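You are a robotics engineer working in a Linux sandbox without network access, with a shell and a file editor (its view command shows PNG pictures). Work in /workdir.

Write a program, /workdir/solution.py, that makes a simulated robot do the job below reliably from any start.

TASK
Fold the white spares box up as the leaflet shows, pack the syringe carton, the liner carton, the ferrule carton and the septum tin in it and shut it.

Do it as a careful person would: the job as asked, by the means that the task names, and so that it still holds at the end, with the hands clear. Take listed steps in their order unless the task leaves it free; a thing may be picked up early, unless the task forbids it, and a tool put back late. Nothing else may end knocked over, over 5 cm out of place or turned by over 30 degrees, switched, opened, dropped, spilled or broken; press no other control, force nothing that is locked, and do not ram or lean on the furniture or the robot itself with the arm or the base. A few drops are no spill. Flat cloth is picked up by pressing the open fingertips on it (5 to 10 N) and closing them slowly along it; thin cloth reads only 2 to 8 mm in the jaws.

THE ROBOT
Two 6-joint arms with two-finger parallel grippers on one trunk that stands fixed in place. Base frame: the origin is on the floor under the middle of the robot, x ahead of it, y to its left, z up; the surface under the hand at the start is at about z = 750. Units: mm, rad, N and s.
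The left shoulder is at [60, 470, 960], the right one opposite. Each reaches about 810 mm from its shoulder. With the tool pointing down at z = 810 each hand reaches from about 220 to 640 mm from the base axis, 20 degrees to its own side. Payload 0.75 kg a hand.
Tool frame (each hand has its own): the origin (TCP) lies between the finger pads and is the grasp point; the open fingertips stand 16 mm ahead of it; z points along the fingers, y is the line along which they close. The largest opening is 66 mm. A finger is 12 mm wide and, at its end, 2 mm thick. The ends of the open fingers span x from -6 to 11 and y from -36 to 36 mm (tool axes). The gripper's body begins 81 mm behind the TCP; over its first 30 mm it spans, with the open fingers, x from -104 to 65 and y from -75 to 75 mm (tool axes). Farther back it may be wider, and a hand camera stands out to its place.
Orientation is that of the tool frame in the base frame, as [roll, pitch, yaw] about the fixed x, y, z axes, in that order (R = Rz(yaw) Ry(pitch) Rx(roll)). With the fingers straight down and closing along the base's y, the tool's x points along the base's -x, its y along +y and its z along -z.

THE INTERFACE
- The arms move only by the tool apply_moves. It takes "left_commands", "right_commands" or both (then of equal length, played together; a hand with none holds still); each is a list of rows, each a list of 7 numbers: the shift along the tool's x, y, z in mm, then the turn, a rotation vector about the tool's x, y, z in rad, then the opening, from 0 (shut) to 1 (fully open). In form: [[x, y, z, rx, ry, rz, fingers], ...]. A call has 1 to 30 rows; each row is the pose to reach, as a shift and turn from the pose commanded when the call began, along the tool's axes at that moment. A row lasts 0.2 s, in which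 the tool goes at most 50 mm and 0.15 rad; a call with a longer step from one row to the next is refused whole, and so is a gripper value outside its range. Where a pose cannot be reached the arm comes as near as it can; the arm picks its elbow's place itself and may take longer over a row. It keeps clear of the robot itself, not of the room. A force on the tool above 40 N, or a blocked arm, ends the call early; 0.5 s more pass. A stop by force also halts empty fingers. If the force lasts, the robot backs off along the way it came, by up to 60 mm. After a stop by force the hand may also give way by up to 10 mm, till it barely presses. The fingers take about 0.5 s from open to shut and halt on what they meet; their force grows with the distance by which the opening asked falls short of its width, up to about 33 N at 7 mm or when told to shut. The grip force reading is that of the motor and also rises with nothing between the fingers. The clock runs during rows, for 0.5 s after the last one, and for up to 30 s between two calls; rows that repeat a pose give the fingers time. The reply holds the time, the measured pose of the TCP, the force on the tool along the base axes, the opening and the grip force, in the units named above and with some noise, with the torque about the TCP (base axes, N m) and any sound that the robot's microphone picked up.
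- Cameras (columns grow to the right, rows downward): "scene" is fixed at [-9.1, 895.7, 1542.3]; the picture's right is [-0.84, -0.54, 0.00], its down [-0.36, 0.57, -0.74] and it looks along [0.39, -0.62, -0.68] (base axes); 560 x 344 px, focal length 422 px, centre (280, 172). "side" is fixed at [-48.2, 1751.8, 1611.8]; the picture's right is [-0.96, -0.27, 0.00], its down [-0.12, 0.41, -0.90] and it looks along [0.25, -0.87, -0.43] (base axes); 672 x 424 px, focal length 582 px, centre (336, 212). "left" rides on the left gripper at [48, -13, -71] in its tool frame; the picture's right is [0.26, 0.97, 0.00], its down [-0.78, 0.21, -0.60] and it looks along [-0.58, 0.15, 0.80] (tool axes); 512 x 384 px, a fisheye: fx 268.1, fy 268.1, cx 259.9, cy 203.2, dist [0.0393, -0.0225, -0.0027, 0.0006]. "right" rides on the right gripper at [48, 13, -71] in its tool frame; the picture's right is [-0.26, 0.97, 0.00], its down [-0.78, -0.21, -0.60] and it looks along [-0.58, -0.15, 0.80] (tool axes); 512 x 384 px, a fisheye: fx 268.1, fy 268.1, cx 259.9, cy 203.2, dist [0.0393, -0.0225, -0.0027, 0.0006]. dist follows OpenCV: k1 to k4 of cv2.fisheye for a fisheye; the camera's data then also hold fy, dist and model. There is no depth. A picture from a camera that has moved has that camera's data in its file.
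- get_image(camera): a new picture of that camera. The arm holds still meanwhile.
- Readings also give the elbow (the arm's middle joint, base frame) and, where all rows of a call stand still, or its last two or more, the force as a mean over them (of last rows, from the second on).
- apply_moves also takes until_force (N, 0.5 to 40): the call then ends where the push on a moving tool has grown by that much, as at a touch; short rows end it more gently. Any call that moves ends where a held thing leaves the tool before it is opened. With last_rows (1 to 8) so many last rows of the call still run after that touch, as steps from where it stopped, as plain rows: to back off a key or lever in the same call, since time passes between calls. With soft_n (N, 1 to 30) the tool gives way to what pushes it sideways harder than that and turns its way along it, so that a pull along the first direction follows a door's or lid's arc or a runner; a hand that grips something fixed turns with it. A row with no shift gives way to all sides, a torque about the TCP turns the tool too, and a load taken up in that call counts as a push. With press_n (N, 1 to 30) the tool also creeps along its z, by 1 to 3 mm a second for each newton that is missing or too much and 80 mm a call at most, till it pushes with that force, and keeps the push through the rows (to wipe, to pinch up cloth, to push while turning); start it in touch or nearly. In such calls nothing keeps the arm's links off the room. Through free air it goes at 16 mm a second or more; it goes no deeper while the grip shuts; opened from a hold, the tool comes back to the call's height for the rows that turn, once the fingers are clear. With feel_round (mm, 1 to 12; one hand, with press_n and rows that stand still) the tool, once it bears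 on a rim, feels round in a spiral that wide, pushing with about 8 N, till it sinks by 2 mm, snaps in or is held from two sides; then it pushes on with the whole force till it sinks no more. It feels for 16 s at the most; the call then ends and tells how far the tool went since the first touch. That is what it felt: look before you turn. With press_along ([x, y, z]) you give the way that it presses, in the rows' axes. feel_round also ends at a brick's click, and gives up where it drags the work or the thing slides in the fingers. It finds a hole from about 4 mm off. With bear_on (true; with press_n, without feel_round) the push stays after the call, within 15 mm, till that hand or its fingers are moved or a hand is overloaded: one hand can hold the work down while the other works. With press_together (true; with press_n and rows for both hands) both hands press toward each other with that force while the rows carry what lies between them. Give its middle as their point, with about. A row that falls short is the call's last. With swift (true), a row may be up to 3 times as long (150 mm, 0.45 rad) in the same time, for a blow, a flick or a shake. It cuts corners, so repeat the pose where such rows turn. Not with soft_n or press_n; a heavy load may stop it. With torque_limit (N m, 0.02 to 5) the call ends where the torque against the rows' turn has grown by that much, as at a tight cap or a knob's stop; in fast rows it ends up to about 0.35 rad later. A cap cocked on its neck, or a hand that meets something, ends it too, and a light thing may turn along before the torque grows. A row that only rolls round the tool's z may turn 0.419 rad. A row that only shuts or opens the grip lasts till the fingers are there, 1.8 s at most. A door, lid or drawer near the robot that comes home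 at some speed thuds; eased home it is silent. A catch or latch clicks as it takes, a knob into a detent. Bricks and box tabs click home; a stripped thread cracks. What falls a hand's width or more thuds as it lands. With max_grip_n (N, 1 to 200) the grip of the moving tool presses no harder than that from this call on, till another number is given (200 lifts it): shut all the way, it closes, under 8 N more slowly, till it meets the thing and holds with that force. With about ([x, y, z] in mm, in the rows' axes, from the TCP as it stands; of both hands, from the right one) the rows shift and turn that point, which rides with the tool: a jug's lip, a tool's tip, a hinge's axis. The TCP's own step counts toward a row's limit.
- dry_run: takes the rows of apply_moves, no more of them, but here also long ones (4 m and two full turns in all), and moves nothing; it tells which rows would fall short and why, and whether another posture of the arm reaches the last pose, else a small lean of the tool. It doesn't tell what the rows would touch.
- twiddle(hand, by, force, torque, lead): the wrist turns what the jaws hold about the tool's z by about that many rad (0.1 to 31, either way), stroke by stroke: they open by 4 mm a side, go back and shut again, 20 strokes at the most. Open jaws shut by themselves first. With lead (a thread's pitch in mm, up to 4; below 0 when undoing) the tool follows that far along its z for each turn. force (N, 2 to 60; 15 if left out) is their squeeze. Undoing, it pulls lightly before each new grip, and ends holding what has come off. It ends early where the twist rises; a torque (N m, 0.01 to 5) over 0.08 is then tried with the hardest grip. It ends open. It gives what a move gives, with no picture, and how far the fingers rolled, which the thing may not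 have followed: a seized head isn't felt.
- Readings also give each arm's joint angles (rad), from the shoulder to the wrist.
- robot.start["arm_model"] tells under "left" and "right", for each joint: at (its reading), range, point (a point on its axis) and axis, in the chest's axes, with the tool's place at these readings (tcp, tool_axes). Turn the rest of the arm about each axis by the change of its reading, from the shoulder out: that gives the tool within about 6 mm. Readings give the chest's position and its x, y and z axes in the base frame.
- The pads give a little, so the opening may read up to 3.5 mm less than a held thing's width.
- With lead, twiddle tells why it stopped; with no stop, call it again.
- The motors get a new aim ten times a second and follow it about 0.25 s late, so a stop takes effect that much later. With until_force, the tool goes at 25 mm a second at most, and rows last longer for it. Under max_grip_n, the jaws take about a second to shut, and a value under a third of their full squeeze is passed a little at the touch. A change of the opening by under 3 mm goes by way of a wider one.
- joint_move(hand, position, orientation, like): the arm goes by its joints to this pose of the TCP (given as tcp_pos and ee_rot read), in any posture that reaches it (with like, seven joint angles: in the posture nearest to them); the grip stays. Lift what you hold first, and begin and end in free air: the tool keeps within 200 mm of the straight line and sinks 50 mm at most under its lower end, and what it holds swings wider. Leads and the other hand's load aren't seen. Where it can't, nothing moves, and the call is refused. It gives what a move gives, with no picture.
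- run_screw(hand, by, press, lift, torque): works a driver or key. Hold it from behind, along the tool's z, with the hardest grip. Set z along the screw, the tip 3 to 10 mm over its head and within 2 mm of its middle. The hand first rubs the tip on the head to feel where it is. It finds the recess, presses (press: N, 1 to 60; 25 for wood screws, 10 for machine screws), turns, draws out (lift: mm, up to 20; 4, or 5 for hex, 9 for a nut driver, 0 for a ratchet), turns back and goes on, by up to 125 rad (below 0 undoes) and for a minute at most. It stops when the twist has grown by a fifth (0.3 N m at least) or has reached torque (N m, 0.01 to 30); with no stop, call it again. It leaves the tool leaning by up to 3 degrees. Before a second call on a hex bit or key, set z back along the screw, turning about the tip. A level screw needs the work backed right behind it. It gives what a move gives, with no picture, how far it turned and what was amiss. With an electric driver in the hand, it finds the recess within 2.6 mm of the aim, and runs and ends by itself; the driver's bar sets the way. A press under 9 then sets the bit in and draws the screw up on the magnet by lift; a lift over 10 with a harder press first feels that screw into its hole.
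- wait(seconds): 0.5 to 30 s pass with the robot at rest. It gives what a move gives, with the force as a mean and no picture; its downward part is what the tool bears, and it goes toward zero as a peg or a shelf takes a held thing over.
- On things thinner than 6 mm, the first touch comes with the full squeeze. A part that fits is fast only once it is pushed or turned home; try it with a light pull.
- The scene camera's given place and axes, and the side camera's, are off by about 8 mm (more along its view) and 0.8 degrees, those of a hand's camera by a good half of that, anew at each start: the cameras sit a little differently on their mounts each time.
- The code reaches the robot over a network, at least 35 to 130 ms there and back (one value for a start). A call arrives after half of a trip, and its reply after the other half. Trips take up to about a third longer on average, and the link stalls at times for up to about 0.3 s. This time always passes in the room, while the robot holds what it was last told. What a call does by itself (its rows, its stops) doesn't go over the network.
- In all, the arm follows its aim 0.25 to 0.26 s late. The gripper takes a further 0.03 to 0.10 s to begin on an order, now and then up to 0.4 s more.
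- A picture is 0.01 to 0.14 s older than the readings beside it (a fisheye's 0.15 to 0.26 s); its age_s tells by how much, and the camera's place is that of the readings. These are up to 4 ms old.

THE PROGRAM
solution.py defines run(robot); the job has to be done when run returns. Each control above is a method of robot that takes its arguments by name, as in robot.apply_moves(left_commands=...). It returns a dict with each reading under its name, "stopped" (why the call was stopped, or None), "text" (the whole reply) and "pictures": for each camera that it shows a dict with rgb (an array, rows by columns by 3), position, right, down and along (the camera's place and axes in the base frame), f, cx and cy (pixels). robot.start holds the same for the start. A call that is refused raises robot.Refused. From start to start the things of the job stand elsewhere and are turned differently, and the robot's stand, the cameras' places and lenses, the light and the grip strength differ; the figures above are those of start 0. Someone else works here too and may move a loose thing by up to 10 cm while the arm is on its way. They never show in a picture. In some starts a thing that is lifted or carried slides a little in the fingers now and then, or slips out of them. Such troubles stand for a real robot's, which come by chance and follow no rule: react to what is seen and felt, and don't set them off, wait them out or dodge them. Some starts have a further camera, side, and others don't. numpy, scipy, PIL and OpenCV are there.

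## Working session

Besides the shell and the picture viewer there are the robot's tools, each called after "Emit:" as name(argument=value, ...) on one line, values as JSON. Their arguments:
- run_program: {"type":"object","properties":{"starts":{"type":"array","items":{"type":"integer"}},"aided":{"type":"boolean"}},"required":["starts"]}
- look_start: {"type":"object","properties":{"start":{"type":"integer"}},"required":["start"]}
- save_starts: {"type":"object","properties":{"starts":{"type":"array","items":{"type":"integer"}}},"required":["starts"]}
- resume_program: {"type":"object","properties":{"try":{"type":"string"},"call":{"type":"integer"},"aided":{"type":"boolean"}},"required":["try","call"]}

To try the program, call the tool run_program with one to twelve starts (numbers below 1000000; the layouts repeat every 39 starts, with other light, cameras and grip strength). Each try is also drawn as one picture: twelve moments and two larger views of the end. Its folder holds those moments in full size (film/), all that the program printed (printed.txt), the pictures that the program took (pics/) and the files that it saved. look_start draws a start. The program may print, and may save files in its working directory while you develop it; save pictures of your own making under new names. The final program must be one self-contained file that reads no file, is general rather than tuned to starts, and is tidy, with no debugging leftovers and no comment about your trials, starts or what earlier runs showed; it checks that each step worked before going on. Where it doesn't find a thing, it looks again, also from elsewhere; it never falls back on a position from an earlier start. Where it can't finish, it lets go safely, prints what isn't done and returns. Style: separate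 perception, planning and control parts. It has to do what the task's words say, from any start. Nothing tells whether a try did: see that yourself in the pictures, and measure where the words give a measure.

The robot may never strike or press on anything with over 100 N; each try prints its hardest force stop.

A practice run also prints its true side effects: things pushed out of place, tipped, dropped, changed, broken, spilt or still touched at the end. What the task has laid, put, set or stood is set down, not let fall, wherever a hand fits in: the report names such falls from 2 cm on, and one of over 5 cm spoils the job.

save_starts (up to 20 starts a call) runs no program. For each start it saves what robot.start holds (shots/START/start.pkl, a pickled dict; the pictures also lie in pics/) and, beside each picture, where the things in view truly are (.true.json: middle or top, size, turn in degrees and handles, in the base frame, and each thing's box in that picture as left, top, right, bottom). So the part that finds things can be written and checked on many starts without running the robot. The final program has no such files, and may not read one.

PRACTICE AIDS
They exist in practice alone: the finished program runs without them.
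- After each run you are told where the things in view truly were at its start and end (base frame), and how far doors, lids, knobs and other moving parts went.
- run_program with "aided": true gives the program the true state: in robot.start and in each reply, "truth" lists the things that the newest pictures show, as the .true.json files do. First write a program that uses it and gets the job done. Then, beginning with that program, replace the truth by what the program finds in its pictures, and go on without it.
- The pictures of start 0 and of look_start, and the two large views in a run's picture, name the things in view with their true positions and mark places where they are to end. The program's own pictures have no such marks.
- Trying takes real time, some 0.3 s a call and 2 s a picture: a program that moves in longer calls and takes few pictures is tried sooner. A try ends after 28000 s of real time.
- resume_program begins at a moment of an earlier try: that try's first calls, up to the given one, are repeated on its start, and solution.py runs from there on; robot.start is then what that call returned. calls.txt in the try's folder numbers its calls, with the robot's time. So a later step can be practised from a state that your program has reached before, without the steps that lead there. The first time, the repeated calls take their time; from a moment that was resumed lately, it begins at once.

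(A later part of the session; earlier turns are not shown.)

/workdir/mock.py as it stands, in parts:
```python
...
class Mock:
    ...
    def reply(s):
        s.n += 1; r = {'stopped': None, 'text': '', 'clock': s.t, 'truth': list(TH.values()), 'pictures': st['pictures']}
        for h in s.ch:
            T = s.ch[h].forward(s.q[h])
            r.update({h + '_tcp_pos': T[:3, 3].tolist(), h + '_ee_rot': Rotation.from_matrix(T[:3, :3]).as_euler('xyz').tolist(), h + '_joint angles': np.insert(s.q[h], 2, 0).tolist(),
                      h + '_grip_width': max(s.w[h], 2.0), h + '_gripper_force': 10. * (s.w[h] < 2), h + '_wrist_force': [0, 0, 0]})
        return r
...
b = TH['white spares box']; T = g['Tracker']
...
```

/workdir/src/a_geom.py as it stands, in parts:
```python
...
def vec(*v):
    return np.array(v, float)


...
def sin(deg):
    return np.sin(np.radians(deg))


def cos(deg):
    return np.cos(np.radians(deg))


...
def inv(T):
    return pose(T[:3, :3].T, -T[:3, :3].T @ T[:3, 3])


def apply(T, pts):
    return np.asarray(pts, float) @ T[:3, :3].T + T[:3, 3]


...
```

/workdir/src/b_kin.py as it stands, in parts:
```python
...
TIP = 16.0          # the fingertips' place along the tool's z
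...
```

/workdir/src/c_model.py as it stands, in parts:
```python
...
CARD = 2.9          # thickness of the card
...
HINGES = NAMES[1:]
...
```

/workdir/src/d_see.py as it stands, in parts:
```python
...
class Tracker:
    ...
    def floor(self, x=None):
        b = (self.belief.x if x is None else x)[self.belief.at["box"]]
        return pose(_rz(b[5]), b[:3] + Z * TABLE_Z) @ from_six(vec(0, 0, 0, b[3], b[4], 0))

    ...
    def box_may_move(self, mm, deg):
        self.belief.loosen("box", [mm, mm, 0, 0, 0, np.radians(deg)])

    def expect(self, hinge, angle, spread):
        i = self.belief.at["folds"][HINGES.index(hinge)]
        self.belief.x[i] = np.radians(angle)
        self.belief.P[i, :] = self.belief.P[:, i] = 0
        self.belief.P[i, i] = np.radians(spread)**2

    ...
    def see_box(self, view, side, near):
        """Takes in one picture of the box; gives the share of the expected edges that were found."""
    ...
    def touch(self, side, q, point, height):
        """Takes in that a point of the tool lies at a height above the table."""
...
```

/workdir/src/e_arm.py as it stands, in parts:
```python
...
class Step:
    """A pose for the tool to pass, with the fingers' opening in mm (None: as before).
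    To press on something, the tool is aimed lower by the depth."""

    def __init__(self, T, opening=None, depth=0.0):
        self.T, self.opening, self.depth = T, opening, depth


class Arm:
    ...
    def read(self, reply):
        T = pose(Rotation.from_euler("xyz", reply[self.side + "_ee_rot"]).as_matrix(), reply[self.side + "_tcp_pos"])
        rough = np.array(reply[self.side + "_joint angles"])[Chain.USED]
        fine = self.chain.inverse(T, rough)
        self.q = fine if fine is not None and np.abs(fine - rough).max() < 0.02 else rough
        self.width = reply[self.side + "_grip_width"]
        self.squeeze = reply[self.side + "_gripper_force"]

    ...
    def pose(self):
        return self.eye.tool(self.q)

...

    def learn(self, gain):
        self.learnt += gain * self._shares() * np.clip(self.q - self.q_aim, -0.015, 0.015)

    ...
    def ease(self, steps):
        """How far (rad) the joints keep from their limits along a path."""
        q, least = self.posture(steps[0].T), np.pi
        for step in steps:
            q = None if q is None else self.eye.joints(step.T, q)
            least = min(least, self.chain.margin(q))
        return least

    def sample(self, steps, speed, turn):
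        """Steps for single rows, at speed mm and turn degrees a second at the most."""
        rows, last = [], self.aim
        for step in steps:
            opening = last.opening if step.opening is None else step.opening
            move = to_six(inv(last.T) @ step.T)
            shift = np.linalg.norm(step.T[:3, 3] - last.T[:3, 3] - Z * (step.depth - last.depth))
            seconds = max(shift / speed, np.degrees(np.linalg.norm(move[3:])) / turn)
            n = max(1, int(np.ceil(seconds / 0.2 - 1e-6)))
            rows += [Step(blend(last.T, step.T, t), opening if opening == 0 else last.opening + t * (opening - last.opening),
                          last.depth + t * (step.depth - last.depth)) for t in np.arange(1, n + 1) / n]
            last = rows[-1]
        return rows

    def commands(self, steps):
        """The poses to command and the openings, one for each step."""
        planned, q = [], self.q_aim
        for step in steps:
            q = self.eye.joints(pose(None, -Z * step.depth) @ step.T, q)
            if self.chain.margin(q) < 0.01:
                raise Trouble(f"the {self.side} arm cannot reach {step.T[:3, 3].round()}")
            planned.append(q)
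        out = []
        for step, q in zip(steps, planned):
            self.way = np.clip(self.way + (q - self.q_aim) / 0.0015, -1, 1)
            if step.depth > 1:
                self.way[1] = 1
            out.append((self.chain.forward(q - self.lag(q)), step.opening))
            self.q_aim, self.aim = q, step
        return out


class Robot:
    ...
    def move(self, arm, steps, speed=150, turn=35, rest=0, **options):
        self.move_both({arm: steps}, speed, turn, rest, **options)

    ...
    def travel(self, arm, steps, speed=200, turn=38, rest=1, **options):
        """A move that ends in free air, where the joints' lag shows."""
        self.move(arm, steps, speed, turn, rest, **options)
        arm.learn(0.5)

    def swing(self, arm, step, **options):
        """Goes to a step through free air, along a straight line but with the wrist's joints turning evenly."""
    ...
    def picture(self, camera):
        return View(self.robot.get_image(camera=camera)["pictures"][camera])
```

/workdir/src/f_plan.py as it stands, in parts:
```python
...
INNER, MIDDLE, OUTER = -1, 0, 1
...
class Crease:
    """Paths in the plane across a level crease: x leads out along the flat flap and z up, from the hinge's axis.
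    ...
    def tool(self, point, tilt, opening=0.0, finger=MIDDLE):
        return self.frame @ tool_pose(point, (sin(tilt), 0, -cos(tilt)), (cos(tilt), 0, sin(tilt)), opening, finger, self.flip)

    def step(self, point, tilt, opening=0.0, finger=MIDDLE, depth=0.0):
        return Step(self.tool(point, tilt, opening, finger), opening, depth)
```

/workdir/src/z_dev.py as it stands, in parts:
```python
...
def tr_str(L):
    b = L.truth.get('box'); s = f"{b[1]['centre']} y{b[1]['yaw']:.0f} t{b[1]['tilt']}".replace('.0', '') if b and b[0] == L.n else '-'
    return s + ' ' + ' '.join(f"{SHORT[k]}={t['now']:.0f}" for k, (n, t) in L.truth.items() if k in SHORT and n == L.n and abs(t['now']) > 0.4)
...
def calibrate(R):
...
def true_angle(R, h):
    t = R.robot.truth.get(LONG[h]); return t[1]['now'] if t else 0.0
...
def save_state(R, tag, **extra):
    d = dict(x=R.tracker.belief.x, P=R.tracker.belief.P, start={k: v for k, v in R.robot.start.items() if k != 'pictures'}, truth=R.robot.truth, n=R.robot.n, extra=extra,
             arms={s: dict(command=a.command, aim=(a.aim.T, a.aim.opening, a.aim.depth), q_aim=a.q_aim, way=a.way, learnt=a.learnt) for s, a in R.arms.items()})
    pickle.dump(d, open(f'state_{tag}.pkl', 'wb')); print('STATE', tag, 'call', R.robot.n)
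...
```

Emit:
run_program(starts=[0], aided=true)

```text
start 0: the program ran to its end; ended at 242 s after 147 calls; force stops 3, the hardest at 40 N; side effects: none; picture: runs/015_start0/film.png
truly, at the start (base frame, mm): white spares box middle [412.0, 257.0, 751.0], turned 0.0 degrees; syringe carton middle [466.0, -183.0, 764.0], turned -121.0 degrees; white spares box inside top [412.0, 259.0, 753.0], turned 0.0 degrees; liner carton middle [404.0, -131.0, 763.0], turned -126.0 degrees; ferrule carton middle [351.0, -59.0, 763.0], turned -119.0 degrees; septum tin middle [304.0, -132.0, 764.0], turned -123.0 degrees; grey picking tray middle [392.0, -135.0, 756.0], turned -123.0 degrees; white spares box left side middle [294.0, 257.0, 751.0], turned to 0.0 degrees (shut 90.0, open 0.0); white spares box front wall middle [413.0, 149.0, 751.0], turned to -0.0 degrees (shut 90.0, open 0.0); white spares box left front ear middle [295.0, 149.0, 751.0], turned to -0.0 degrees (shut 90.0, open 0.0); white spares box wall top middle [413.0, 119.0, 751.0], turned to -0.0 degrees (shut 90.0, open 0.0); white spares box inner wall middle [413.0, 90.0, 751.0], turned to -0.0 degrees (shut 90.0, open 0.0); white spares box back wall middle [412.0, 366.0, 751.0], turned to -0.0 degrees (shut 90.0, open 0.0); white spares box left back ear middle [294.0, 364.0, 751.0], turned to 0.0 degrees (shut 90.0, open 0.0); headspace cap middle [605.0, -64.0, 821.0], turned -90.0 degrees; white spares box right side middle [530.0, 258.0, 751.0], turned to 0.0 degrees (shut 90.0, open 0.0)
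truly, at the end (base frame, mm): white spares box middle [428.0, 258.0, 752.0], turned 1.0 degrees; syringe carton middle [466.0, -183.0, 764.0], turned -121.0 degrees; white spares box inside top [428.0, 260.0, 753.0], turned 1.0 degrees; liner carton middle [404.0, -131.0, 763.0], turned -126.0 degrees; ferrule carton middle [351.0, -59.0, 763.0], turned -119.0 degrees; septum tin middle [304.0, -132.0, 764.0], turned -123.0 degrees; white spares box right lid wing middle [530.0, 475.0, 752.0], turned to 0.7 degrees (shut 90.0, open 0.0); leaflet middle [674.0, 508.0, 883.0], turned -92.0 degrees; white spares box right back ear middle [543.0, 369.0, 752.0], turned to 0.2 degrees (shut 90.0, open 0.0); white spares box lid middle [423.0, 469.0, 751.0], turned to 0.2 degrees (shut 90.0, open 0.0); white spares box lid flap middle [420.0, 567.0, 759.0], turned to 19.2 degrees (shut 90.0, open 0.0); white spares box back wall middle [425.0, 366.0, 752.0], turned to -0.2 degrees (shut 90.0, open 0.0); white spares box right side middle [546.0, 261.0, 752.0], turned to 0.3 degrees (shut 90.0, open 0.0); white spares box left lid wing middle [315.0, 470.0, 752.0], turned to 0.6 degrees (shut 90.0, open 0.0); grey picking tray middle [392.0, -135.0, 756.0], turned -123.0 degrees; white spares box left back ear middle [308.0, 363.0, 759.0], turned to 0.1 degrees (shut 90.0, open 0.0)
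truly, parts that move: white spares box left side turns from 90 (shut) to 0 (open) degrees: 0 at the start, 0 to 43.8 on the way, 16.1 at the end; white spares box front wall turns from 90 (shut) to 0 (open) degrees: -0 at the start, -0.9 to 0.8 on the way, 0 at the end; white spares box left front ear turns from 90 (shut) to 0 (open) degrees: -0 at the start, -0 to 0.6 on the way, 0.2 at the end; white spares box wall top turns from 90 (shut) to 0 (open) degrees: -0 at the start, -0.5 to 0.7 on the way, 0.3 at the end; white spares box inner wall turns from 90 (shut) to 0 (open) degrees: -0 at the start, -0.1 to 15.4 on the way, 15.3 at the end; white spares box back wall turns from 90 (shut) to 0 (open) degrees: -0 at the start, -0.3 to 0.2 on the way, -0.2 at the end; white spares box left back ear turns from 90 (shut) to 0 (open) degrees: 0 at the start, 0 to 0.5 on the way, 0.1 at the end; white spares box right side turns from 90 (shut) to 0 (open) degrees: 0 at the start, 0 to 1.3 on the way, 0.3 at the end
```

```bash
cd /workdir && sed -n '9,$p' runs/015_start0/more.txt | cut -c1-330
```

```text
side_l touch[0d w63.3 g1 i-6,2.4 o57,-0.8 F27] shut[0d w49.8 g13 i1,1.4 o51,-1.2 F22] roll[44d w49.7 g16 i-1,3.0 o37,35.8 F14]
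TROUBLE stopped in row 2 (left hand): the force on the tool passed its limit at 40 N (the readings are from after the stop); the commanded pose is now the measured one
    [416, 256, 751] y0 t0 side_l=16 front=1 ear_lf=0
side_r touch[0d w63.1 g0 i-4,1.3 o59,-1.5 F8] shut[0d w47.7 g7 i4,1.2 o52,-0.7 F11] roll[0d w45.8 g0 i9,3.4 o43,34.3 F4] up[0d w65.4 g0 i-4,49.4 o55,77.9 F-8]
side_r touch[0d w62.0 g0 i-6,1.2 o56,-1.8 F13] shut[1d w47.5 g6 i2,1.3 o50,-0.9 F11] roll[0d w45.5 g0 i10,3.4 o43,34.3 F5] up[0d w66.0 g0 i-4,51.2 o56,80.1 F-7]
side_r touch[0d w63.0 g0 i-4,1.4 o59,-0.9 F10] shut[1d w48.3 g7 i4,1.5 o52,-0.2 F10] roll[0d w45.4 g0 i9,3.5 o42,34.4 F5] up[0d w65.4 g0 i-2,53.0 o57,82.0 F-8]
side_r est1[0d w65.4 g0 i-7,86.2 o59,86.7 F-0] fork[0d w65.4 g0 i-6,3.3 o59,3.3 F4] met[0d w44.6 g0 i11,4.3 o55,4.3 F3] f[0d w17.7 g0 i34,31.7 o52,31.9 F-6] f[0d w0.2 g0 i32,41.1 o32,41.1 F-5] f[0d w0.2 g0 i1,55.4 o1,55.5 F-4]
side_r 135[0d w0.2 g0 i-33,35.4 o-33,35.6 F4] 150[0d w29.7 g0 i-70,29.7 o-41,28.5 F2] 170[0d w29.7 g0 i-78,11.9 o-48,10.5 F5] flat[0d w29.7 g0 i-79,4.9 o-49,3.5 F4] back[0d w29.7 g0 i-20,51.5 o10,50.0 F1] rest[0d w65.5 g0 i-31,120.0 o34,121.2 F-7]
    [411, 253, 751] y2 t0 ear_rb=0 ear_rf=0
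top touch[0d w66.2 g1 i-5,0.5 o61,-2.7 F11] shut[2d w51.9 g6 i3,0.8 o54,-1.5 F10] roll[0d w49.5 g0 i6,2.8 o43,36.1 F7] up[1d w65.9 g0 i1,47.1 o60,75.6 F-7]
top touch[1d w66.1 g1 i-5,0.7 o61,-2.2 F12] shut[2d w52.3 g8 i3,0.9 o55,-1.5 F10] roll[8d w49.6 g0 i3,2.9 o40,36.0 F4] up[10d w65.5 g0 i-1,47.7 o58,76.0 F-8]
top touch[10d w65.0 g0 i-8,1.3 o56,-2.1 F12] shut[10d w51.3 g5 i1,0.7 o52,-1.9 F13] roll[15d w49.3 g0 i6,2.9 o43,36.0 F6] up[15d w66.1 g0 i-1,48.1 o58,76.6 F-9]
top est13[15d w66.1 g0 i-2,83.5 o64,83.4 F-0] fork[15d w66.1 g0 i-7,3.6 o60,3.5 F5] met[15d w45.1 g0 i10,3.5 o55,3.4 F3] f[16d w21.6 g0 i29,24.0 o51,24.1 F-7] f[16d w0.2 g26 i33,38.0 o34,38.0 F-6] f[16d w0.2 g26 i1,52.7 o1,52.7 F-2]
top 135[16d w0.2 g26 i-33,33.6 o-33,33.8 F4] 150[16d w29.9 g0 i-71,26.6 o-41,25.3 F2] 170[16d w29.9 g0 i-76,11.5 o-46,9.9 F4] flat[16d w29.9 g0 i-78,4.2 o-48,2.6 F4] back[16d w29.9 g0 i-22,47.8 o8,46.1 F0] rest[16d w65.8 g0 i-35,112.6 o30,112.4 F-5]
    [417, 268, 751] y2 t0 inner=15
wing_l touch[0d w54.6 g1 i-7,2.3 o48,-0.8 F32]
TROUBLE stopped in row 2 (left hand): the force on the tool passed its limit at 40 N (the readings are from after the stop); the commanded pose is now the measured one
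    [419, 266, 752] y1 t0 side_l=16 inner=15 wing_l=1
flap touch[0d w55.2 g0 i-5,2.0 o50,-0.4 F17] shut[1d w41.0 g8 i2,1.9 o43,0.1 F21] roll[0d w37.3 g0 i4,3.1 o31,28.0 F14] up[0d w66.2 g0 i-5,44.9 o55,73.3 F-7]
flap touch[0d w55.2 g0 i-6,2.0 o49,-0.6 F21] shut[1d w41.7 g13 i2,1.7 o44,-0.5 F23] roll[46d w41.6 g16 i2,3.4 o32,31.4 F16] up[18d w65.5 g0 i-6,47.2 o54,75.3 F-7]
flap est18[18d w65.5 g0 i-9,85.8 o56,85.9 F-9] fork[18d w55.8 g0 i-8,2.7 o47,2.4 F5] met[19d w40.1 g6 i4,2.8 o45,2.8 F7]
TROUBLE stopped in row 3 (left hand): the held thing left the tool; the commanded pose is now the measured one
    [429, 259, 751] y1 t0 inner=15 wing_l=1 flap=19
wing_r touch[0d w54.8 g1 i-3,2.0 o51,-0.2 F12]
TROUBLE stopped in row 1 (left hand): the force on the tool passed its limit at 40 N (the readings are from after the stop); the commanded pose is now the measured one
    [428, 258, 752] y1 t0 wing_r=1 wing_l=1 flap=19
STATE a call 145
[428, 258, 752] y1 t0 wing_r=1 wing_l=1 flap=19
```

```bash
cd /workdir && python3 - <<'E'
s=open('src/e_arm.py').read()
s=s.replace("To press on something, the tool is aimed lower by the depth.","Where it bears on something, it is to push down with that many newtons.")
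s=s.replace("depth=0.0):\n        self.T, self.opening, self.depth = T, opening, depth","push=0.0):\n        self.T, self.opening, self.push = T, opening, push")
s=s.replace("- Z * (step.depth - last.depth))","- Z * (step.push - last.push) * self.give(step.T))")
s=s.replace("last.depth + t * (step.depth - last.depth)","last.push + t * (step.push - last.push)")
s=s.replace("-Z * step.depth)","-Z * step.push * self.give(step.T))").replace("step.depth > 1","step.push > 2")
s=s.replace('''    def learn(self''','''    def give(self, T):
        """How far (mm) the tool is aimed below what it bears on, for each newton."""
        return 0.07 + np.sum((T[:2, 3] - self.chain.shoulder[:2])**2) / 500e3

    def learn(self''')
open('src/e_arm.py','w').write(s)
s=open('src/f_plan.py').read().replace('depth','push'); open('src/f_plan.py','w').write(s)
s=open('src/z_dev.py').read().replace('a.aim.depth','a.aim.push')
s+='''
def ang(R, name): return true_angle(R, name) + (true_angle(R, 'inner') if name == 'top' else true_angle(R, 'top') if name == 'inner' else 0)
def dlook(R, T, mm=8):
    tr, L = R.tracker, R.left
    R.swing(L, Step(T, 66), max_grip_n=200); tr.box_may_move(mm, 2)
    v = R.picture('left')
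    for h in HINGES: tr.expect(h, true_angle(R, h), 1.5)
    return tr.see_box(v, 'left', L.q)
def dcrease(R, name, flip=None):
    if flip: return Crease(R.tracker.floor(), name, flip)
    return max((Crease(R.tracker.floor(), name, f) for f in (1, -1)), key=lambda c: R.left.ease([c.step((0, 0, 30), t) for t in (0, 15, 30, 45)]))
OUT = []
def note(R, C, name, tag, full=True):
    L = R.left; T = inv(C.frame) @ L.pose; a, b = (apply(T, (2.6, k * C.flip * L.width / 2, TIP)) for k in (-1, 1))
    OUT.append(f"{tag}[{ang(R, name):.0f}d w{L.width:.1f} g{L.squeeze:.0f} " + (f"i{a[0]:.0f},{a[2]:.1f} o{b[0]:.0f},{b[2]:.1f} " if full else f"i{a[0]:.0f} ") + f"F{R.reply['left_wrist_force'][2]:.0f}]")
def flush(*a): print(*a, *OUT); OUT.clear()
'''
open('src/z_dev.py','w').write(s)
E
cat > exp/e9.py <<'E'
def experiment(R):
    calibrate(R); tr, L = R.tracker, R.left
    var = [(16, 4, 4, -2.6), (16, 4, 0, -2.6), (10, 3, 4, -2.6), (16, 3, 4, -1.2), (10, 2, 6, -1.2), (16, 7, 4, -2.6), (6, 2, 4, -2.0), (20, 4, 8, -2.0)]
    for name in ('side_r', 'side_l', 'inner', 'wing_l', 'wing_r'):
        C = dcrease(R, name); n = C.length
        for k, (N, ex, drag, r0) in enumerate(var if name in ('side_r', 'side_l', 'inner') else var[::2]):
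            try:
                dlook(R, C.tool((n / 2, 0, 70), 0)); C = dcrease(R, name, C.flip)
                d = min(12, 61.5 - n); w = n + d + 4; P = vec(-d, 0, CARD / 2)
                R.travel(L, [C.step(P + 20 * Z, r0, w, INNER), C.step(P + 7 * Z, r0, w, INNER)], speed=100)
                R.move(L, [C.step(P, r0, w, INNER, N)], speed=25, rest=1); note(R, C, name, 't')
                if k == 0: tr.touch('left', L.q, (2.6, -C.flip * L.width / 2, TIP), CARD); C = dcrease(R, name, C.flip)
                c = n + d - ex - 1; w = n + d - 1
                R.move(L, [Step(C.tool(P - X * drag / 3, r0, w, INNER), c, N)], rest=3); note(R, C, name, 's', False)
                R.move(L, [Step(C.tool(P - X * drag * f, r, w, INNER), c, N) for r, f in ((2, .55), (7, .8), (12, 1))], turn=20); note(R, C, name, 'r', False)
                R.move(L, [Step(C.tool(P - X * drag + 8 * Z, 8, w, INNER), c), C.step(P + 25 * Z, 5, 66, INNER)])
            except Trouble as e:
                OUT.append(str(e)[:70]); R.move(L, [Step(pose(None, Z * 30) @ L.aim.T, 66)])
            flush(name, N, ex, drag, r0)
E
./mk e9 && python3 mock.py 0
```

```text
ok
mock end 278 s 198 calls
```

Emit:
run_program(starts=[0], aided=true)

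```text
start 0: the program ran to its end; ended at 320 s after 234 calls; force stops 1, the hardest at 40 N; side effects: none; picture: runs/016_start0/film.png
truly, at the start (base frame, mm): white spares box middle [412.0, 257.0, 751.0], turned 0.0 degrees; syringe carton middle [466.0, -183.0, 764.0], turned -121.0 degrees; white spares box inside top [412.0, 259.0, 753.0], turned 0.0 degrees; liner carton middle [404.0, -131.0, 763.0], turned -126.0 degrees; ferrule carton middle [351.0, -59.0, 763.0], turned -119.0 degrees; septum tin middle [304.0, -132.0, 764.0], turned -123.0 degrees; grey picking tray middle [392.0, -135.0, 756.0], turned -123.0 degrees; white spares box left side middle [294.0, 257.0, 751.0], turned to 0.0 degrees (shut 90.0, open 0.0); white spares box front wall middle [413.0, 149.0, 751.0], turned to -0.0 degrees (shut 90.0, open 0.0); white spares box left front ear middle [295.0, 149.0, 751.0], turned to -0.0 degrees (shut 90.0, open 0.0); white spares box wall top middle [413.0, 119.0, 751.0], turned to -0.0 degrees (shut 90.0, open 0.0); white spares box inner wall middle [413.0, 90.0, 751.0], turned to -0.0 degrees (shut 90.0, open 0.0); white spares box back wall middle [412.0, 366.0, 751.0], turned to -0.0 degrees (shut 90.0, open 0.0); white spares box left back ear middle [294.0, 364.0, 751.0], turned to 0.0 degrees (shut 90.0, open 0.0); headspace cap middle [605.0, -64.0, 821.0], turned -90.0 degrees; white spares box right side middle [530.0, 258.0, 751.0], turned to 0.0 degrees (shut 90.0, open 0.0)
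truly, at the end (base frame, mm): white spares box middle [459.0, 258.0, 752.0], turned 0.0 degrees; syringe carton middle [466.0, -183.0, 764.0], turned -121.0 degrees; white spares box inside top [459.0, 259.0, 753.0], turned 0.0 degrees; liner carton middle [404.0, -131.0, 763.0], turned -126.0 degrees; ferrule carton middle [351.0, -59.0, 763.0], turned -119.0 degrees; septum tin middle [304.0, -132.0, 764.0], turned -123.0 degrees; white spares box right lid wing middle [566.0, 472.0, 754.0], turned to 6.3 degrees (shut 90.0, open 0.0); white spares box right back ear middle [577.0, 365.0, 754.0], turned to 0.1 degrees (shut 90.0, open 0.0); white spares box lid middle [458.0, 469.0, 751.0], turned to 0.0 degrees (shut 90.0, open 0.0); leaflet middle [717.0, 510.0, 883.0], turned -88.0 degrees; white spares box back wall middle [459.0, 366.0, 752.0], turned to -0.0 degrees (shut 90.0, open 0.0); white spares box lid flap middle [458.0, 567.0, 752.0], turned to 0.3 degrees (shut 90.0, open 0.0); white spares box right side middle [577.0, 258.0, 754.0], turned to 5.1 degrees (shut 90.0, open 0.0); white spares box left lid wing middle [351.0, 472.0, 753.0], turned to 4.2 degrees (shut 90.0, open 0.0); white spares box left back ear middle [341.0, 365.0, 752.0], turned to 0.2 degrees (shut 90.0, open 0.0); grey picking tray middle [392.0, -135.0, 756.0], turned -123.0 degrees
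truly, parts that move: white spares box left side turns from 90 (shut) to 0 (open) degrees: 0 at the start, 0 to 14.6 on the way, 0.1 at the end; white spares box front wall turns from 90 (shut) to 0 (open) degrees: -0 at the start, -0.2 to 0.8 on the way, -0 at the end; white spares box left front ear turns from 90 (shut) to 0 (open) degrees: -0 at the start, -0 to 0.4 on the way, 0.3 at the end; white spares box wall top turns from 90 (shut) to 0 (open) degrees: -0 at the start, -0.2 to 9 on the way, 0.1 at the end; white spares box inner wall turns from 90 (shut) to 0 (open) degrees: -0 at the start, -0.3 to 8.8 on the way, 0 at the end; white spares box back wall turns from 90 (shut) to 0 (open) degrees: -0 at the start, -0.2 to 0.3 on the way, -0 at the end; white spares box left back ear turns from 90 (shut) to 0 (open) degrees: 0 at the start, 0 to 0.4 on the way, 0.2 at the end; white spares box right side turns from 90 (shut) to 0 (open) degrees: 0 at the start, 0 to 20.6 on the way, 5.1 at the end
```

```bash
cd /workdir && sed -n '9,$p' runs/016_start0/more.txt | cut -c1-200
```

```text
side_r 16 4 4 -2.6 t[0d w64.7 g0 i-8,0.8 o56,-2.3 F18] s[1d w59.0 g8 i-5 F19] r[0d w56.6 g0 i-4 F20]
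side_r 16 4 0 -2.6 t[0d w66.1 g2 i-6,1.0 o60,-1.7 F20] s[1d w59.2 g10 i-3 F19] r[0d w56.2 g0 i-2 F18]
side_r 10 3 4 -2.6 t[0d w65.9 g0 i-8,1.2 o58,-1.3 F16] s[1d w58.9 g7 i-5 F13] r[0d w56.5 g0 i-5 F11]
side_r 16 3 4 -1.2 t[0d w66.0 g0 i-9,1.1 o57,-0.4 F20] s[0d w59.9 g10 i-5 F19] r[0d w57.0 g0 i-5 F19]
side_r 10 2 6 -1.2 t[0d w66.1 g0 i-9,1.4 o58,-0.0 F12] s[0d w60.8 g10 i-6 F14] r[0d w57.2 g0 i-6 F12]
side_r 16 7 4 -2.6 t[0d w64.6 g0 i-8,1.2 o57,-1.9 F17] s[2d w56.6 g10 i-3 F19] r[18d w55.8 g7 i-2 F15]
side_r 6 2 4 -2.0 t[2d w65.9 g0 i-8,1.3 o57,-1.0 F12] s[3d w59.0 g4 i-5 F11] r[3d w57.3 g0 i-5 F9]
side_r 20 4 8 -2.0 t[3d w65.8 g0 i-8,0.9 o57,-1.0 F20] s[4d w59.2 g9 i-4 F20] r[21d w58.0 g6 i-4 F15]
side_l 16 4 4 -2.6 t[0d w66.1 g0 i-9,2.2 o57,-0.9 F25] s[0d w56.8 g4 i-6 F11] r[1d w55.0 g0 i-9 F9]
side_l 16 4 0 -2.6 t[1d w65.8 g0 i-6,1.4 o60,-1.4 F25] s[0d w56.8 g2 i-4 F20] r[0d w55.0 g0 i-5 F18]
side_l 10 3 4 -2.6 t[0d w66.1 g0 i-9,1.7 o57,-1.4 F19] s[0d w57.9 g3 i-6 F15] r[0d w56.1 g0 i-8 F13]
side_l 16 3 4 -1.2 t[0d w65.4 g0 i-10,1.2 o56,-0.7 F19] s[1d w60.2 g10 i-9 F19] r[0d w56.8 g0 i-10 F14]
side_l 10 2 6 -1.2 t[0d w65.4 g0 i-9,1.2 o56,-0.6 F17] s[0d w59.9 g5 i-10 F17] r[0d w57.7 g0 i-11 F10]
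side_l 16 7 4 -2.6 t[0d w65.8 g1 i-7,1.6 o58,-1.3 F26] stopped in row 2 (left hand): the force on the tool passed its limit a
side_l 6 2 4 -2.0 t[0d w66.1 g0 i-9,2.0 o57,-1.0 F9] s[0d w59.1 g0 i-10 F4] r[0d w58.9 g0 i-13 F4]
side_l 20 4 8 -2.0 t[0d w66.1 g1 i-10,1.5 o56,-1.3 F24] s[0d w57.6 g6 i-11 F14] r[15d w57.3 g4 i-15 F16]
inner 16 4 4 -2.6 t[0d w66.0 g0 i-12,0.3 o54,-2.7 F18] s[1d w59.1 g9 i-7 F20] r[18d w58.4 g8 i-7 F18]
inner 16 4 0 -2.6 t[0d w64.7 g0 i-12,0.7 o53,-2.4 F19] s[1d w61.0 g16 i-9 F21] r[17d w58.3 g7 i-6 F19]
inner 10 3 4 -2.6 t[0d w65.4 g0 i-13,0.4 o52,-2.7 F14] s[1d w60.0 g8 i-10 F16] r[17d w59.4 g7 i-10 F14]
inner 16 3 4 -1.2 t[1d w65.8 g0 i-12,0.3 o54,-1.0 F18] s[1d w60.6 g10 i-9 F18] r[2d w57.2 g0 i-9 F16]
inner 10 2 6 -1.2 t[2d w65.8 g1 i-13,0.4 o53,-1.0 F15] s[2d w60.6 g9 i-10 F13] r[17d w60.0 g7 i-10 F15]
inner 16 7 4 -2.6 t[0d w65.6 g0 i-10,0.4 o55,-2.8 F17] s[1d w58.0 g14 i-7 F16] r[17d w56.1 g7 i-5 F16]
inner 6 2 4 -2.0 t[0d w66.2 g0 i-12,0.5 o54,-2.1 F11] s[1d w60.0 g6 i-9 F12] r[17d w59.4 g5 i-9 F12]
inner 20 4 8 -2.0 t[0d w66.1 g0 i-10,0.2 o56,-1.8 F19] s[1d w59.6 g10 i-7 F18] r[18d w58.8 g7 i-7 F14]
wing_l 16 4 4 -2.6 t[0d w61.9 g2 i-14,2.7 o48,-0.6 F26] s[0d w53.7 g8 i-13 F20] r[18d w53.6 g5 i-16 F18]
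wing_l 10 3 4 -2.6 t[3d w61.3 g2 i-14,2.5 o47,-0.9 F25] s[3d w54.7 g5 i-13 F19] r[19d w53.9 g3 i-17 F11]
wing_l 10 2 6 -1.2 t[3d w59.8 g0 i-9,1.9 o51,0.9 F20] s[4d w53.1 g0 i-14 F14] r[6d w52.7 g0 i-16 F14]
wing_l 6 2 4 -2.0 t[6d w60.4 g0 i-12,1.9 o49,-0.3 F15] s[6d w55.7 g4 i-13 F12] r[7d w54.5 g0 i-16 F6]
wing_r 16 4 4 -2.6 t[0d w59.5 g0 i-8,1.8 o51,-0.1 F17] s[1d w51.7 g2 i-5 F16] r[2d w50.6 g0 i-5 F13]
wing_r 10 3 4 -2.6 t[1d w61.4 g2 i-12,1.6 o49,-1.0 F15] s[2d w56.2 g9 i-9 F14] r[21d w55.2 g6 i-9 F12]
wing_r 10 2 6 -1.2 t[5d w62.0 g2 i-12,1.6 o50,0.3 F15] s[6d w55.4 g6 i-9 F14] r[23d w54.6 g3 i-10 F10]
wing_r 6 2 4 -2.0 t[5d w61.4 g1 i-14,2.0 o47,-0.3 F9] s[6d w54.7 g4 i-11 F12] r[6d w53.5 g0 i-11 F11]
```

```bash
cd /workdir && python3 - <<'E'
import pickle
for r in ('015','016'):
    log=pickle.load(open(f'runs/{r}_start0/log.pkl','rb')); last=None
    for i,(k,a,x) in enumerate(log):
        T={t['name']:t for t in x.get('truth') or []}
        if 'leaflet' in T and T['leaflet']['centre']!=last:
            last=T['leaflet']['centre']; print(r,i,last,T['leaflet']['size'],T['leaflet']['yaw'],T.get('white spares box',{}).get('centre'))
E
cat > exp/e10.py <<'E'
def pinch(R, name, C, N=16, roll=42, sweep=14, rc=-2.2, ex=4, light=5):
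    tr, L = R.tracker, R.left; n = C.length
    w = min(66, n + 16); tip = (2.6, C.flip * w / 2, TIP); low = -CARD / 2
    R.travel(L, [C.step((n + 5, 0, 20), -7, w, OUTER), C.step((n + 5, 0, 5), -7, w, OUTER)], speed=100)
    R.move(L, [C.step((n + 5, 0, low), -7, w, OUTER, 9)], speed=25, rest=1); note(R, C, name, 't')
    tr.touch('left', L.q, tip, 0); C = dcrease(R, name, C.flip)
    R.move(L, [C.step((n + 5, 0, low), -7, w, OUTER, light), C.step((n + 5 - sweep, 0, low), -7, w, OUTER, light)], speed=30); note(R, C, name, 'sw')
    x = min(apply(inv(C.frame) @ L.pose, tip)[0], n); P = vec(x - 4 - w, 0, CARD / 2)
    R.move(L, [C.step((x - 4, 0, low), rc, w, OUTER, N)], speed=25, turn=15); note(R, C, name, 'p')
    c = w - ex
    R.move(L, [Step(C.tool((x - 4, 0, low), rc, w - ex + 2, OUTER), c, N)], rest=2); note(R, C, name, 's', False)
    w = c + 2; P = vec(x - 4 - w, 0, CARD / 2); d = w - n
    def span(t): return d * cos(t) + np.sqrt(n * n - (d * sin(t))**2)
    rolls = [r for r in (0, 3, 7, 12, 22, 32, 42) if r <= roll]
    R.move(L, [Step(C.tool(P - X * r / 8, r, span(r), INNER), c, N) for r in rolls[:4]], turn=18); note(R, C, name, 'r', False)
    if roll > 12:
        c = min(c - 3, span(roll) - 3)
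        R.move(L, [Step(C.tool(P - X * r / 8, r, span(r), INNER), c, N * (1 - r / 100)) for r in rolls[4:]], turn=25); note(R, C, name, 'R', False)
    ok = L.squeeze > 2
    R.move(L, [Step(C.tool(P + 12 * Z + 4 * X, roll, span(roll), INNER), c), C.step((n / 2, 0, 60), roll * .6, 66)])
    return ok
def experiment(R):
    calibrate(R); tr, L = R.tracker, R.left
    var = [dict(), dict(rc=-3), dict(rc=-1.4), dict(N=10), dict(sweep=20, light=8), dict(ex=6)]
    for k, v in enumerate(var):
        for name in ('side_r', 'side_l') + (('inner', 'flap') if k < 3 else ('wing_r', 'wing_l') if k < 5 else ()):
            C = dcrease(R, name); n = C.length
            try:
                dlook(R, C.tool((n / 2, 0, 70), 0), 10); C = dcrease(R, name, C.flip)
                pinch(R, name, C, roll=12, **v)
            except Trouble as e:
                OUT.append(str(e)[:70]); R.move(L, [Step(pose(None, Z * 30) @ L.aim.T, 66)])
            flush(name, *v.items())
    print(tr_str(R.robot))
E
./mk e10 && python3 mock.py 0
```

```text
015 114 [674.0, 508.0, 883.0] [420.0, 193.0, 265.0] -92.0 [419.0, 266.0, 752.0]
016 207 [709.0, 509.0, 883.0] [420.0, 193.0, 265.0] -88.0 [470.0, 260.0, 752.0]
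016 209 [715.0, 509.0, 883.0] [420.0, 193.0, 265.0] -88.0 [470.0, 260.0, 752.0]
016 210 [716.0, 510.0, 883.0] [420.0, 193.0, 265.0] -88.0 [470.0, 260.0, 752.0]
016 211 [717.0, 510.0, 883.0] [420.0, 193.0, 265.0] -88.0 [471.0, 261.0, 752.0]
ok
mock end 322 s 184 calls
```

Emit:
run_program(starts=[0], aided=true)

```text
start 0: the program ran to its end; ended at 332 s after 197 calls; force stops 2, the hardest at 40 N; side effects: prep rack was pushed out of place; picture: runs/017_start0/film.png
truly, at the start (base frame, mm): white spares box middle [412.0, 257.0, 751.0], turned 0.0 degrees; syringe carton middle [466.0, -183.0, 764.0], turned -121.0 degrees; white spares box inside top [412.0, 259.0, 753.0], turned 0.0 degrees; liner carton middle [404.0, -131.0, 763.0], turned -126.0 degrees; ferrule carton middle [351.0, -59.0, 763.0], turned -119.0 degrees; septum tin middle [304.0, -132.0, 764.0], turned -123.0 degrees; grey picking tray middle [392.0, -135.0, 756.0], turned -123.0 degrees; white spares box left side middle [294.0, 257.0, 751.0], turned to 0.0 degrees (shut 90.0, open 0.0); white spares box front wall middle [413.0, 149.0, 751.0], turned to -0.0 degrees (shut 90.0, open 0.0); white spares box left front ear middle [295.0, 149.0, 751.0], turned to -0.0 degrees (shut 90.0, open 0.0); white spares box wall top middle [413.0, 119.0, 751.0], turned to -0.0 degrees (shut 90.0, open 0.0); white spares box inner wall middle [413.0, 90.0, 751.0], turned to -0.0 degrees (shut 90.0, open 0.0); white spares box back wall middle [412.0, 366.0, 751.0], turned to -0.0 degrees (shut 90.0, open 0.0); white spares box left back ear middle [294.0, 364.0, 751.0], turned to 0.0 degrees (shut 90.0, open 0.0); headspace cap middle [605.0, -64.0, 821.0],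 turned -90.0 degrees; white spares box right side middle [530.0, 258.0, 751.0], turned to 0.0 degrees (shut 90.0, open 0.0)
truly, at the end (base frame, mm): white spares box middle [500.0, 245.0, 752.0], turned 4.0 degrees; syringe carton middle [466.0, -183.0, 764.0], turned -121.0 degrees; white spares box inside top [500.0, 246.0, 753.0], turned 4.0 degrees; liner carton middle [404.0, -131.0, 763.0], turned -126.0 degrees; ferrule carton middle [351.0, -59.0, 763.0], turned -119.0 degrees; septum tin middle [304.0, -132.0, 764.0], turned -123.0 degrees; white spares box left side middle [382.0, 236.0, 753.0], turned to 3.7 degrees (shut 90.0, open 0.0); white spares box left back ear middle [374.0, 343.0, 753.0], turned to 0.1 degrees (shut 90.0, open 0.0); white spares box left front ear middle [390.0, 129.0, 753.0], turned to 0.1 degrees (shut 90.0, open 0.0); white spares box back wall middle [492.0, 353.0, 752.0], turned to -0.0 degrees (shut 90.0, open 0.0); white spares box front wall middle [508.0, 137.0, 752.0], turned to 0.0 degrees (shut 90.0, open 0.0); white spares box wall top middle [510.0, 107.0, 752.0], turned to 0.9 degrees (shut 90.0, open 0.0); white spares box left lid wing middle [377.0, 451.0, 752.0], turned to 0.3 degrees (shut 90.0, open 0.0); white spares box inner wall middle [513.0, 78.0, 752.0], turned to 0.8 degrees (shut 90.0, open 0.0); white spares box lid middle [484.0, 455.0, 751.0], turned to 0.0 degrees (shut 90.0, open 0.0); grey picking tray middle [392.0, -135.0, 756.0], turned -123.0 degrees
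truly, parts that move: white spares box left side turns from 90 (shut) to 0 (open) degrees: 0 at the start, 0 to 17.3 on the way, 3.7 at the end; white spares box front wall turns from 90 (shut) to 0 (open) degrees: -0 at the start, -0.1 to 0.2 on the way, 0 at the end; white spares box left front ear turns from 90 (shut) to 0 (open) degrees: -0 at the start, -0 to 0.1 on the way, 0.1 at the end; white spares box wall top turns from 90 (shut) to 0 (open) degrees: -0 at the start, -0 to 1.5 on the way, 0.9 at the end; white spares box inner wall turns from 90 (shut) to 0 (open) degrees: -0 at the start, -0 to 0.9 on the way, 0.8 at the end; white spares box back wall turns from 90 (shut) to 0 (open) degrees: -0 at the start, -0.1 to 0.1 on the way, -0 at the end; white spares box left back ear turns from 90 (shut) to 0 (open) degrees: 0 at the start, 0 to 0.1 on the way, 0.1 at the end; white spares box right side turns from 90 (shut) to 0 (open) degrees: 0 at the start, 0 to 0.4 on the way, 0.3 at the end
```

```bash
cd /workdir && sed -n '9,$p' runs/017_start0/more.txt | cut -c1-220
```

```text
side_r t[0d w64.7 g0 i-8,6.4 o56,-1.9 F14] sw[0d w66.3 g0 i-10,5.3 o56,-1.2 F6] p[0d w66.3 g0 i-10,1.2 o56,-0.6 F17] s[0d w63.2 g3 i-9 F17] r[0d w62.1 g0 i-8 F16]
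side_l t[0d w66.0 g0 i-8,7.6 o57,-0.8 F18] sw[0d w66.0 g0 i-17,6.9 o48,-0.8 F7] p[0d w66.0 g0 i-19,1.4 o47,-1.5 F17] s[0d w64.6 g8 i-18 F21] r[0d w61.7 g0 i-21 F13]
inner t[-0d w65.0 g0 i-13,6.0 o51,-2.5 F14] sw[-0d w66.0 g0 i-14,4.8 o52,-2.1 F8] p[1d w66.0 g0 i-14,0.9 o52,-1.0 F20] s[1d w63.5 g4 i-13 F16] r[2d w62.1 g0 i-12 F21]
flap t[0d w61.5 g0 i-10,6.5 o51,-0.9 F17] sw[0d w63.3 g4 i-12,6.1 o51,-0.7 F14] p[0d w61.3 g0 i-11,1.6 o50,-0.7 F23] s[0d w56.9 g0 i-11 F22] r[0d w56.0 g0 i-11 F20]
side_r ('rc', -3) t[0d w64.2 g0 i-6,7.0 o58,-1.2 F16] sw[0d w66.1 g0 i-12,5.2 o54,-0.9 F7] p[0d w66.1 g0 i-11,1.3 o55,-1.4 F17] s[0d w63.9 g7 i-10 F13] r[0d w62.0 g0 i-9 F18]
side_l ('rc', -3) t[0d w65.8 g0 i-6,6.7 o59,-1.3 F15] sw[0d w65.8 g0 i-19,6.5 o46,-1.2 F9] p[0d w65.8 g0 i-21,1.9 o45,-1.6 F20] s[0d w62.6 g3 i-19 F19] r[1d w61.4 g0 i-23 F12]
inner ('rc', -3) t[2d w64.9 g0 i-12,6.3 o52,-2.1 F13] sw[2d w66.1 g0 i-13,5.0 o53,-1.7 F6] p[2d w66.1 g0 i-13,0.7 o53,-2.2 F18] s[2d w62.6 g1 i-12 F15] r[2d w62.0 g0 i-11 F18]
flap ('rc', -3) t[0d w62.2 g0 i-9,6.8 o52,-0.6 F14] sw[0d w63.1 g4 i-11,6.2 o52,-0.6 F13] p[0d w62.4 g2 i-10,1.8 o52,-1.2 F20] s[0d w56.7 g0 i-8 F19] r[0d w56.3 g0 i-12 F13]
side_r ('rc', -1.4) t[0d w64.6 g0 i-8,7.3 o56,-1.0 F15] sw[0d w66.1 g0 i-12,5.3 o54,-1.2 F8] p[0d w66.1 g0 i-11,1.2 o55,0.3 F20] s[0d w64.4 g8 i-10 F15] r[0d w61.9 g1 i-9 F20]
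side_l ('rc', -1.4) t[1d w66.1 g0 i-8,6.8 o57,-1.4 F19] sw[0d w66.1 g0 i-22,6.8 o44,-1.3 F3] p[0d w66.1 g0 i-28,1.3 o38,-1.1 F12] s[0d w65.3 g13 i-28 F22] r[17d w64.0 g7 i-27 F12]
inner ('rc', -1.4) t[2d w65.1 g0 i-9,6.0 o56,-1.9 F12] sw[2d w65.6 g0 i-11,4.6 o55,-1.9 F7] p[2d w65.6 g0 i-11,0.7 o54,-0.1 F19] s[2d w62.1 g1 i-10 F14] r[2d w61.5 g0 i-9 F15]
flap ('rc', -1.4) t[0d w61.8 g0 i-11,6.7 o51,-0.5 F12] sw[0d w63.1 g4 i-12,6.2 o51,-0.7 F10] p[0d w61.7 g0 i-14,1.5 o48,0.3 F22] s[0d w59.6 g6 i-14 F18] r[2d w56.4 g0 i-13 F17]
side_r ('N', 10) t[0d w64.3 g0 i-9,6.8 o55,-1.1 F15] sw[0d w65.9 g1 i-13,5.6 o53,-1.1 F8] p[0d w65.8 g0 i-12,1.3 o54,-1.1 F16] s[0d w64.3 g8 i-11 F15] r[0d w62.0 g0 i-11 F16]
side_l ('N', 10) t[1d w66.1 g1 i-9,6.6 o57,-1.5 F18] sw[2d w66.1 g1 i-19,6.1 o47,-1.3 F12] p[2d w66.1 g0 i-23,1.2 o43,-1.6 F11] s[2d w62.6 g2 i-21 F14] r[4d w61.4 g0 i-22 F9]
wing_r ('N', 10) t[0d w59.7 g0 i-11,6.6 o49,-0.8 F14] sw[0d w61.6 g4 i-16,5.6 o45,-0.6 F8] p[0d w60.7 g0 i-15,1.8 o46,0.1 F16] s[0d w59.4 g9 i-14 F11] r[2d w56.6 g0 i-14 F15]
wing_l ('N', 10) t[0d w61.3 g1 i-11,6.8 o50,-0.8 F21] stopped in row 4 (left hand): the force on the tool passed its limit a
side_r ('sweep', 20) ('light', 8) t[0d w65.1 g0 i-8,7.1 o57,-1.0 F11] sw[0d w66.2 g1 i-20,5.5 o46,-1.0 F8] p[0d w66.2 g1 i-19,1.3 o47,-0.6 F16] s[0d w64.6 g9 i-18 F13] r[0d w62.1 g1 i-17 F17]
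side_l ('sweep', 20) ('light', 8) t[4d w66.2 g0 i-9,7.2 o57,-1.5 F17] sw[3d w66.2 g0 i-30,7.6 o36,-1.1 F10] p[3d w66.2 g0 i-35,1.6 o31,-1.6 F14] s[3d w62.9 g3 i-34 F20] r[2d w61.5 g0 i-36 F9]
wing_r ('sweep', 20) ('light', 8) t[1d w59.4 g0 i-12,6.8 o47,-0.8 F16] sw[1d w61.8 g4 i-20,4.8 o42,-0.6 F9] p[1d w61.4 g2 i-18,1.5 o43,0.0 F21] s[1d w59.9 g7 i-18 F20] r[1d w57.7 g2 i-17 F22]
wing_l ('sweep', 20) ('light', 8) t[0d w61.4 g2 i-13,6.9 o48,-1.0 F22] stopped in row 4 (left hand): the force on the tool passed its limit a
side_r ('ex', 6) the left arm cannot reach [597. 252. 776.]
side_l ('ex', 6) t[2d w65.6 g1 i-11,7.2 o54,-1.8 F20] sw[2d w66.1 g2 i-23,7.9 o42,-1.0 F6] p[2d w66.1 g1 i-27,1.8 o39,-1.6 F18] s[2d w60.4 g2 i-24 F22] r[4d w59.3 g0 i-28 F10]
[500, 245, 752] y4 t0 side_l=4 top=1 inner=1
```

```bash
cd /workdir && cat > exp/e11.py <<'E'
def experiment(R):
    calibrate(R); tr, L = R.tracker, R.left
    var = [(r, S) for S in (3, 8) for r in (-1.0, -1.6, -2.2, -2.8, -3.4)]
    for k, (r0, S) in enumerate(var):
        for name in ('flap', 'inner'):
            C = dcrease(R, name); n = C.length; N = 16
            try:
                dlook(R, C.tool((n / 2, 0, 70), 0), 5); C = dcrease(R, name, C.flip)
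                d = 12; w = n + d + 3; P = vec(-d, 0, CARD / 2)
                R.travel(L, [C.step(P + 20 * Z, 2, w, INNER), C.step(P + 7 * Z, 2, w, INNER)], speed=100)
                R.move(L, [C.step(P, 2, w, INNER, 10)], speed=25, rest=1)
                tr.touch('left', L.q, (2.6, -C.flip * L.width / 2, TIP), CARD); C = dcrease(R, name, C.flip)
                R.move(L, [C.step(P, r0, w, INNER, N)], turn=12, rest=1); note(R, C, name, 't')
                def brief():
                    T = inv(C.frame) @ L.pose; t = np.degrees(np.arctan2(T[0, 2], -T[2, 2]))
                    M = (inv(C.frame)[:3, :3] @ R.reply['left_wrist_torque'])[1]
                    OUT.append(f"{t:.1f}:{ang(R, name):.1f}/{L.width:.1f}/{M:.2f}")
                brief(); w -= 4
                R.move(L, [Step(C.tool(P, r0, w, INNER), 0, N)], rest=4, max_grip_n=S); brief()
                if name == 'flap': R.picture('left')
                for r in (1.2, 2.4, 4, 6.5, 11):
                    try: R.move(L, [Step(C.tool(P, r0 + r, w, INNER), 0, N)], turn=12)
                    except Trouble as e: OUT.append('STOP')
                    brief()
                    if L.width < n - 6: break
                R.move(L, [Step(C.tool(P + 10 * Z, 8, w, INNER), L.width), C.step(P + 25 * Z, 5, 66, INNER)], max_grip_n=200)
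            except Trouble as e:
                OUT.append(str(e)[:70]); R.move(L, [Step(pose(None, Z * 30) @ L.aim.T, 66)], max_grip_n=200)
            flush(name, r0, S)
    print(tr_str(R.robot))
E
./mk e11 && python3 mock.py 0
```

```text
okTraceback (most recent call last):
  File "/workdir/mock.py", line 37, in <module>
    m = Mock(); g['run'](m); sys.stdout = sys.__stdout__
                ~~~~~~~~^^^
  File "solution.py", line 977, in run
    try: experiment(R)
         ~~~~~~~~~~^^^
  File "solution.py", line 1014, in experiment
    brief(); w -= 4
    ~~~~~^^
  File "solution.py", line 1012, in brief
    M = (inv(C.frame)[:3, :3] @ R.reply['left_wrist_torque'])[1]
                                ~~~~~~~^^^^^^^^^^^^^^^^^^^^^
KeyError: 'left_wrist_torque'
```

```bash
cd /workdir && sed -i "s/h + '_wrist_force': \[0, 0, 0\]/h + '_wrist_force': [0, 0, 0], h + '_wrist_torque': [0, 0, 0]/" mock.py && python3 mock.py 0
```

```text
mock end 246 s 146 calls
```

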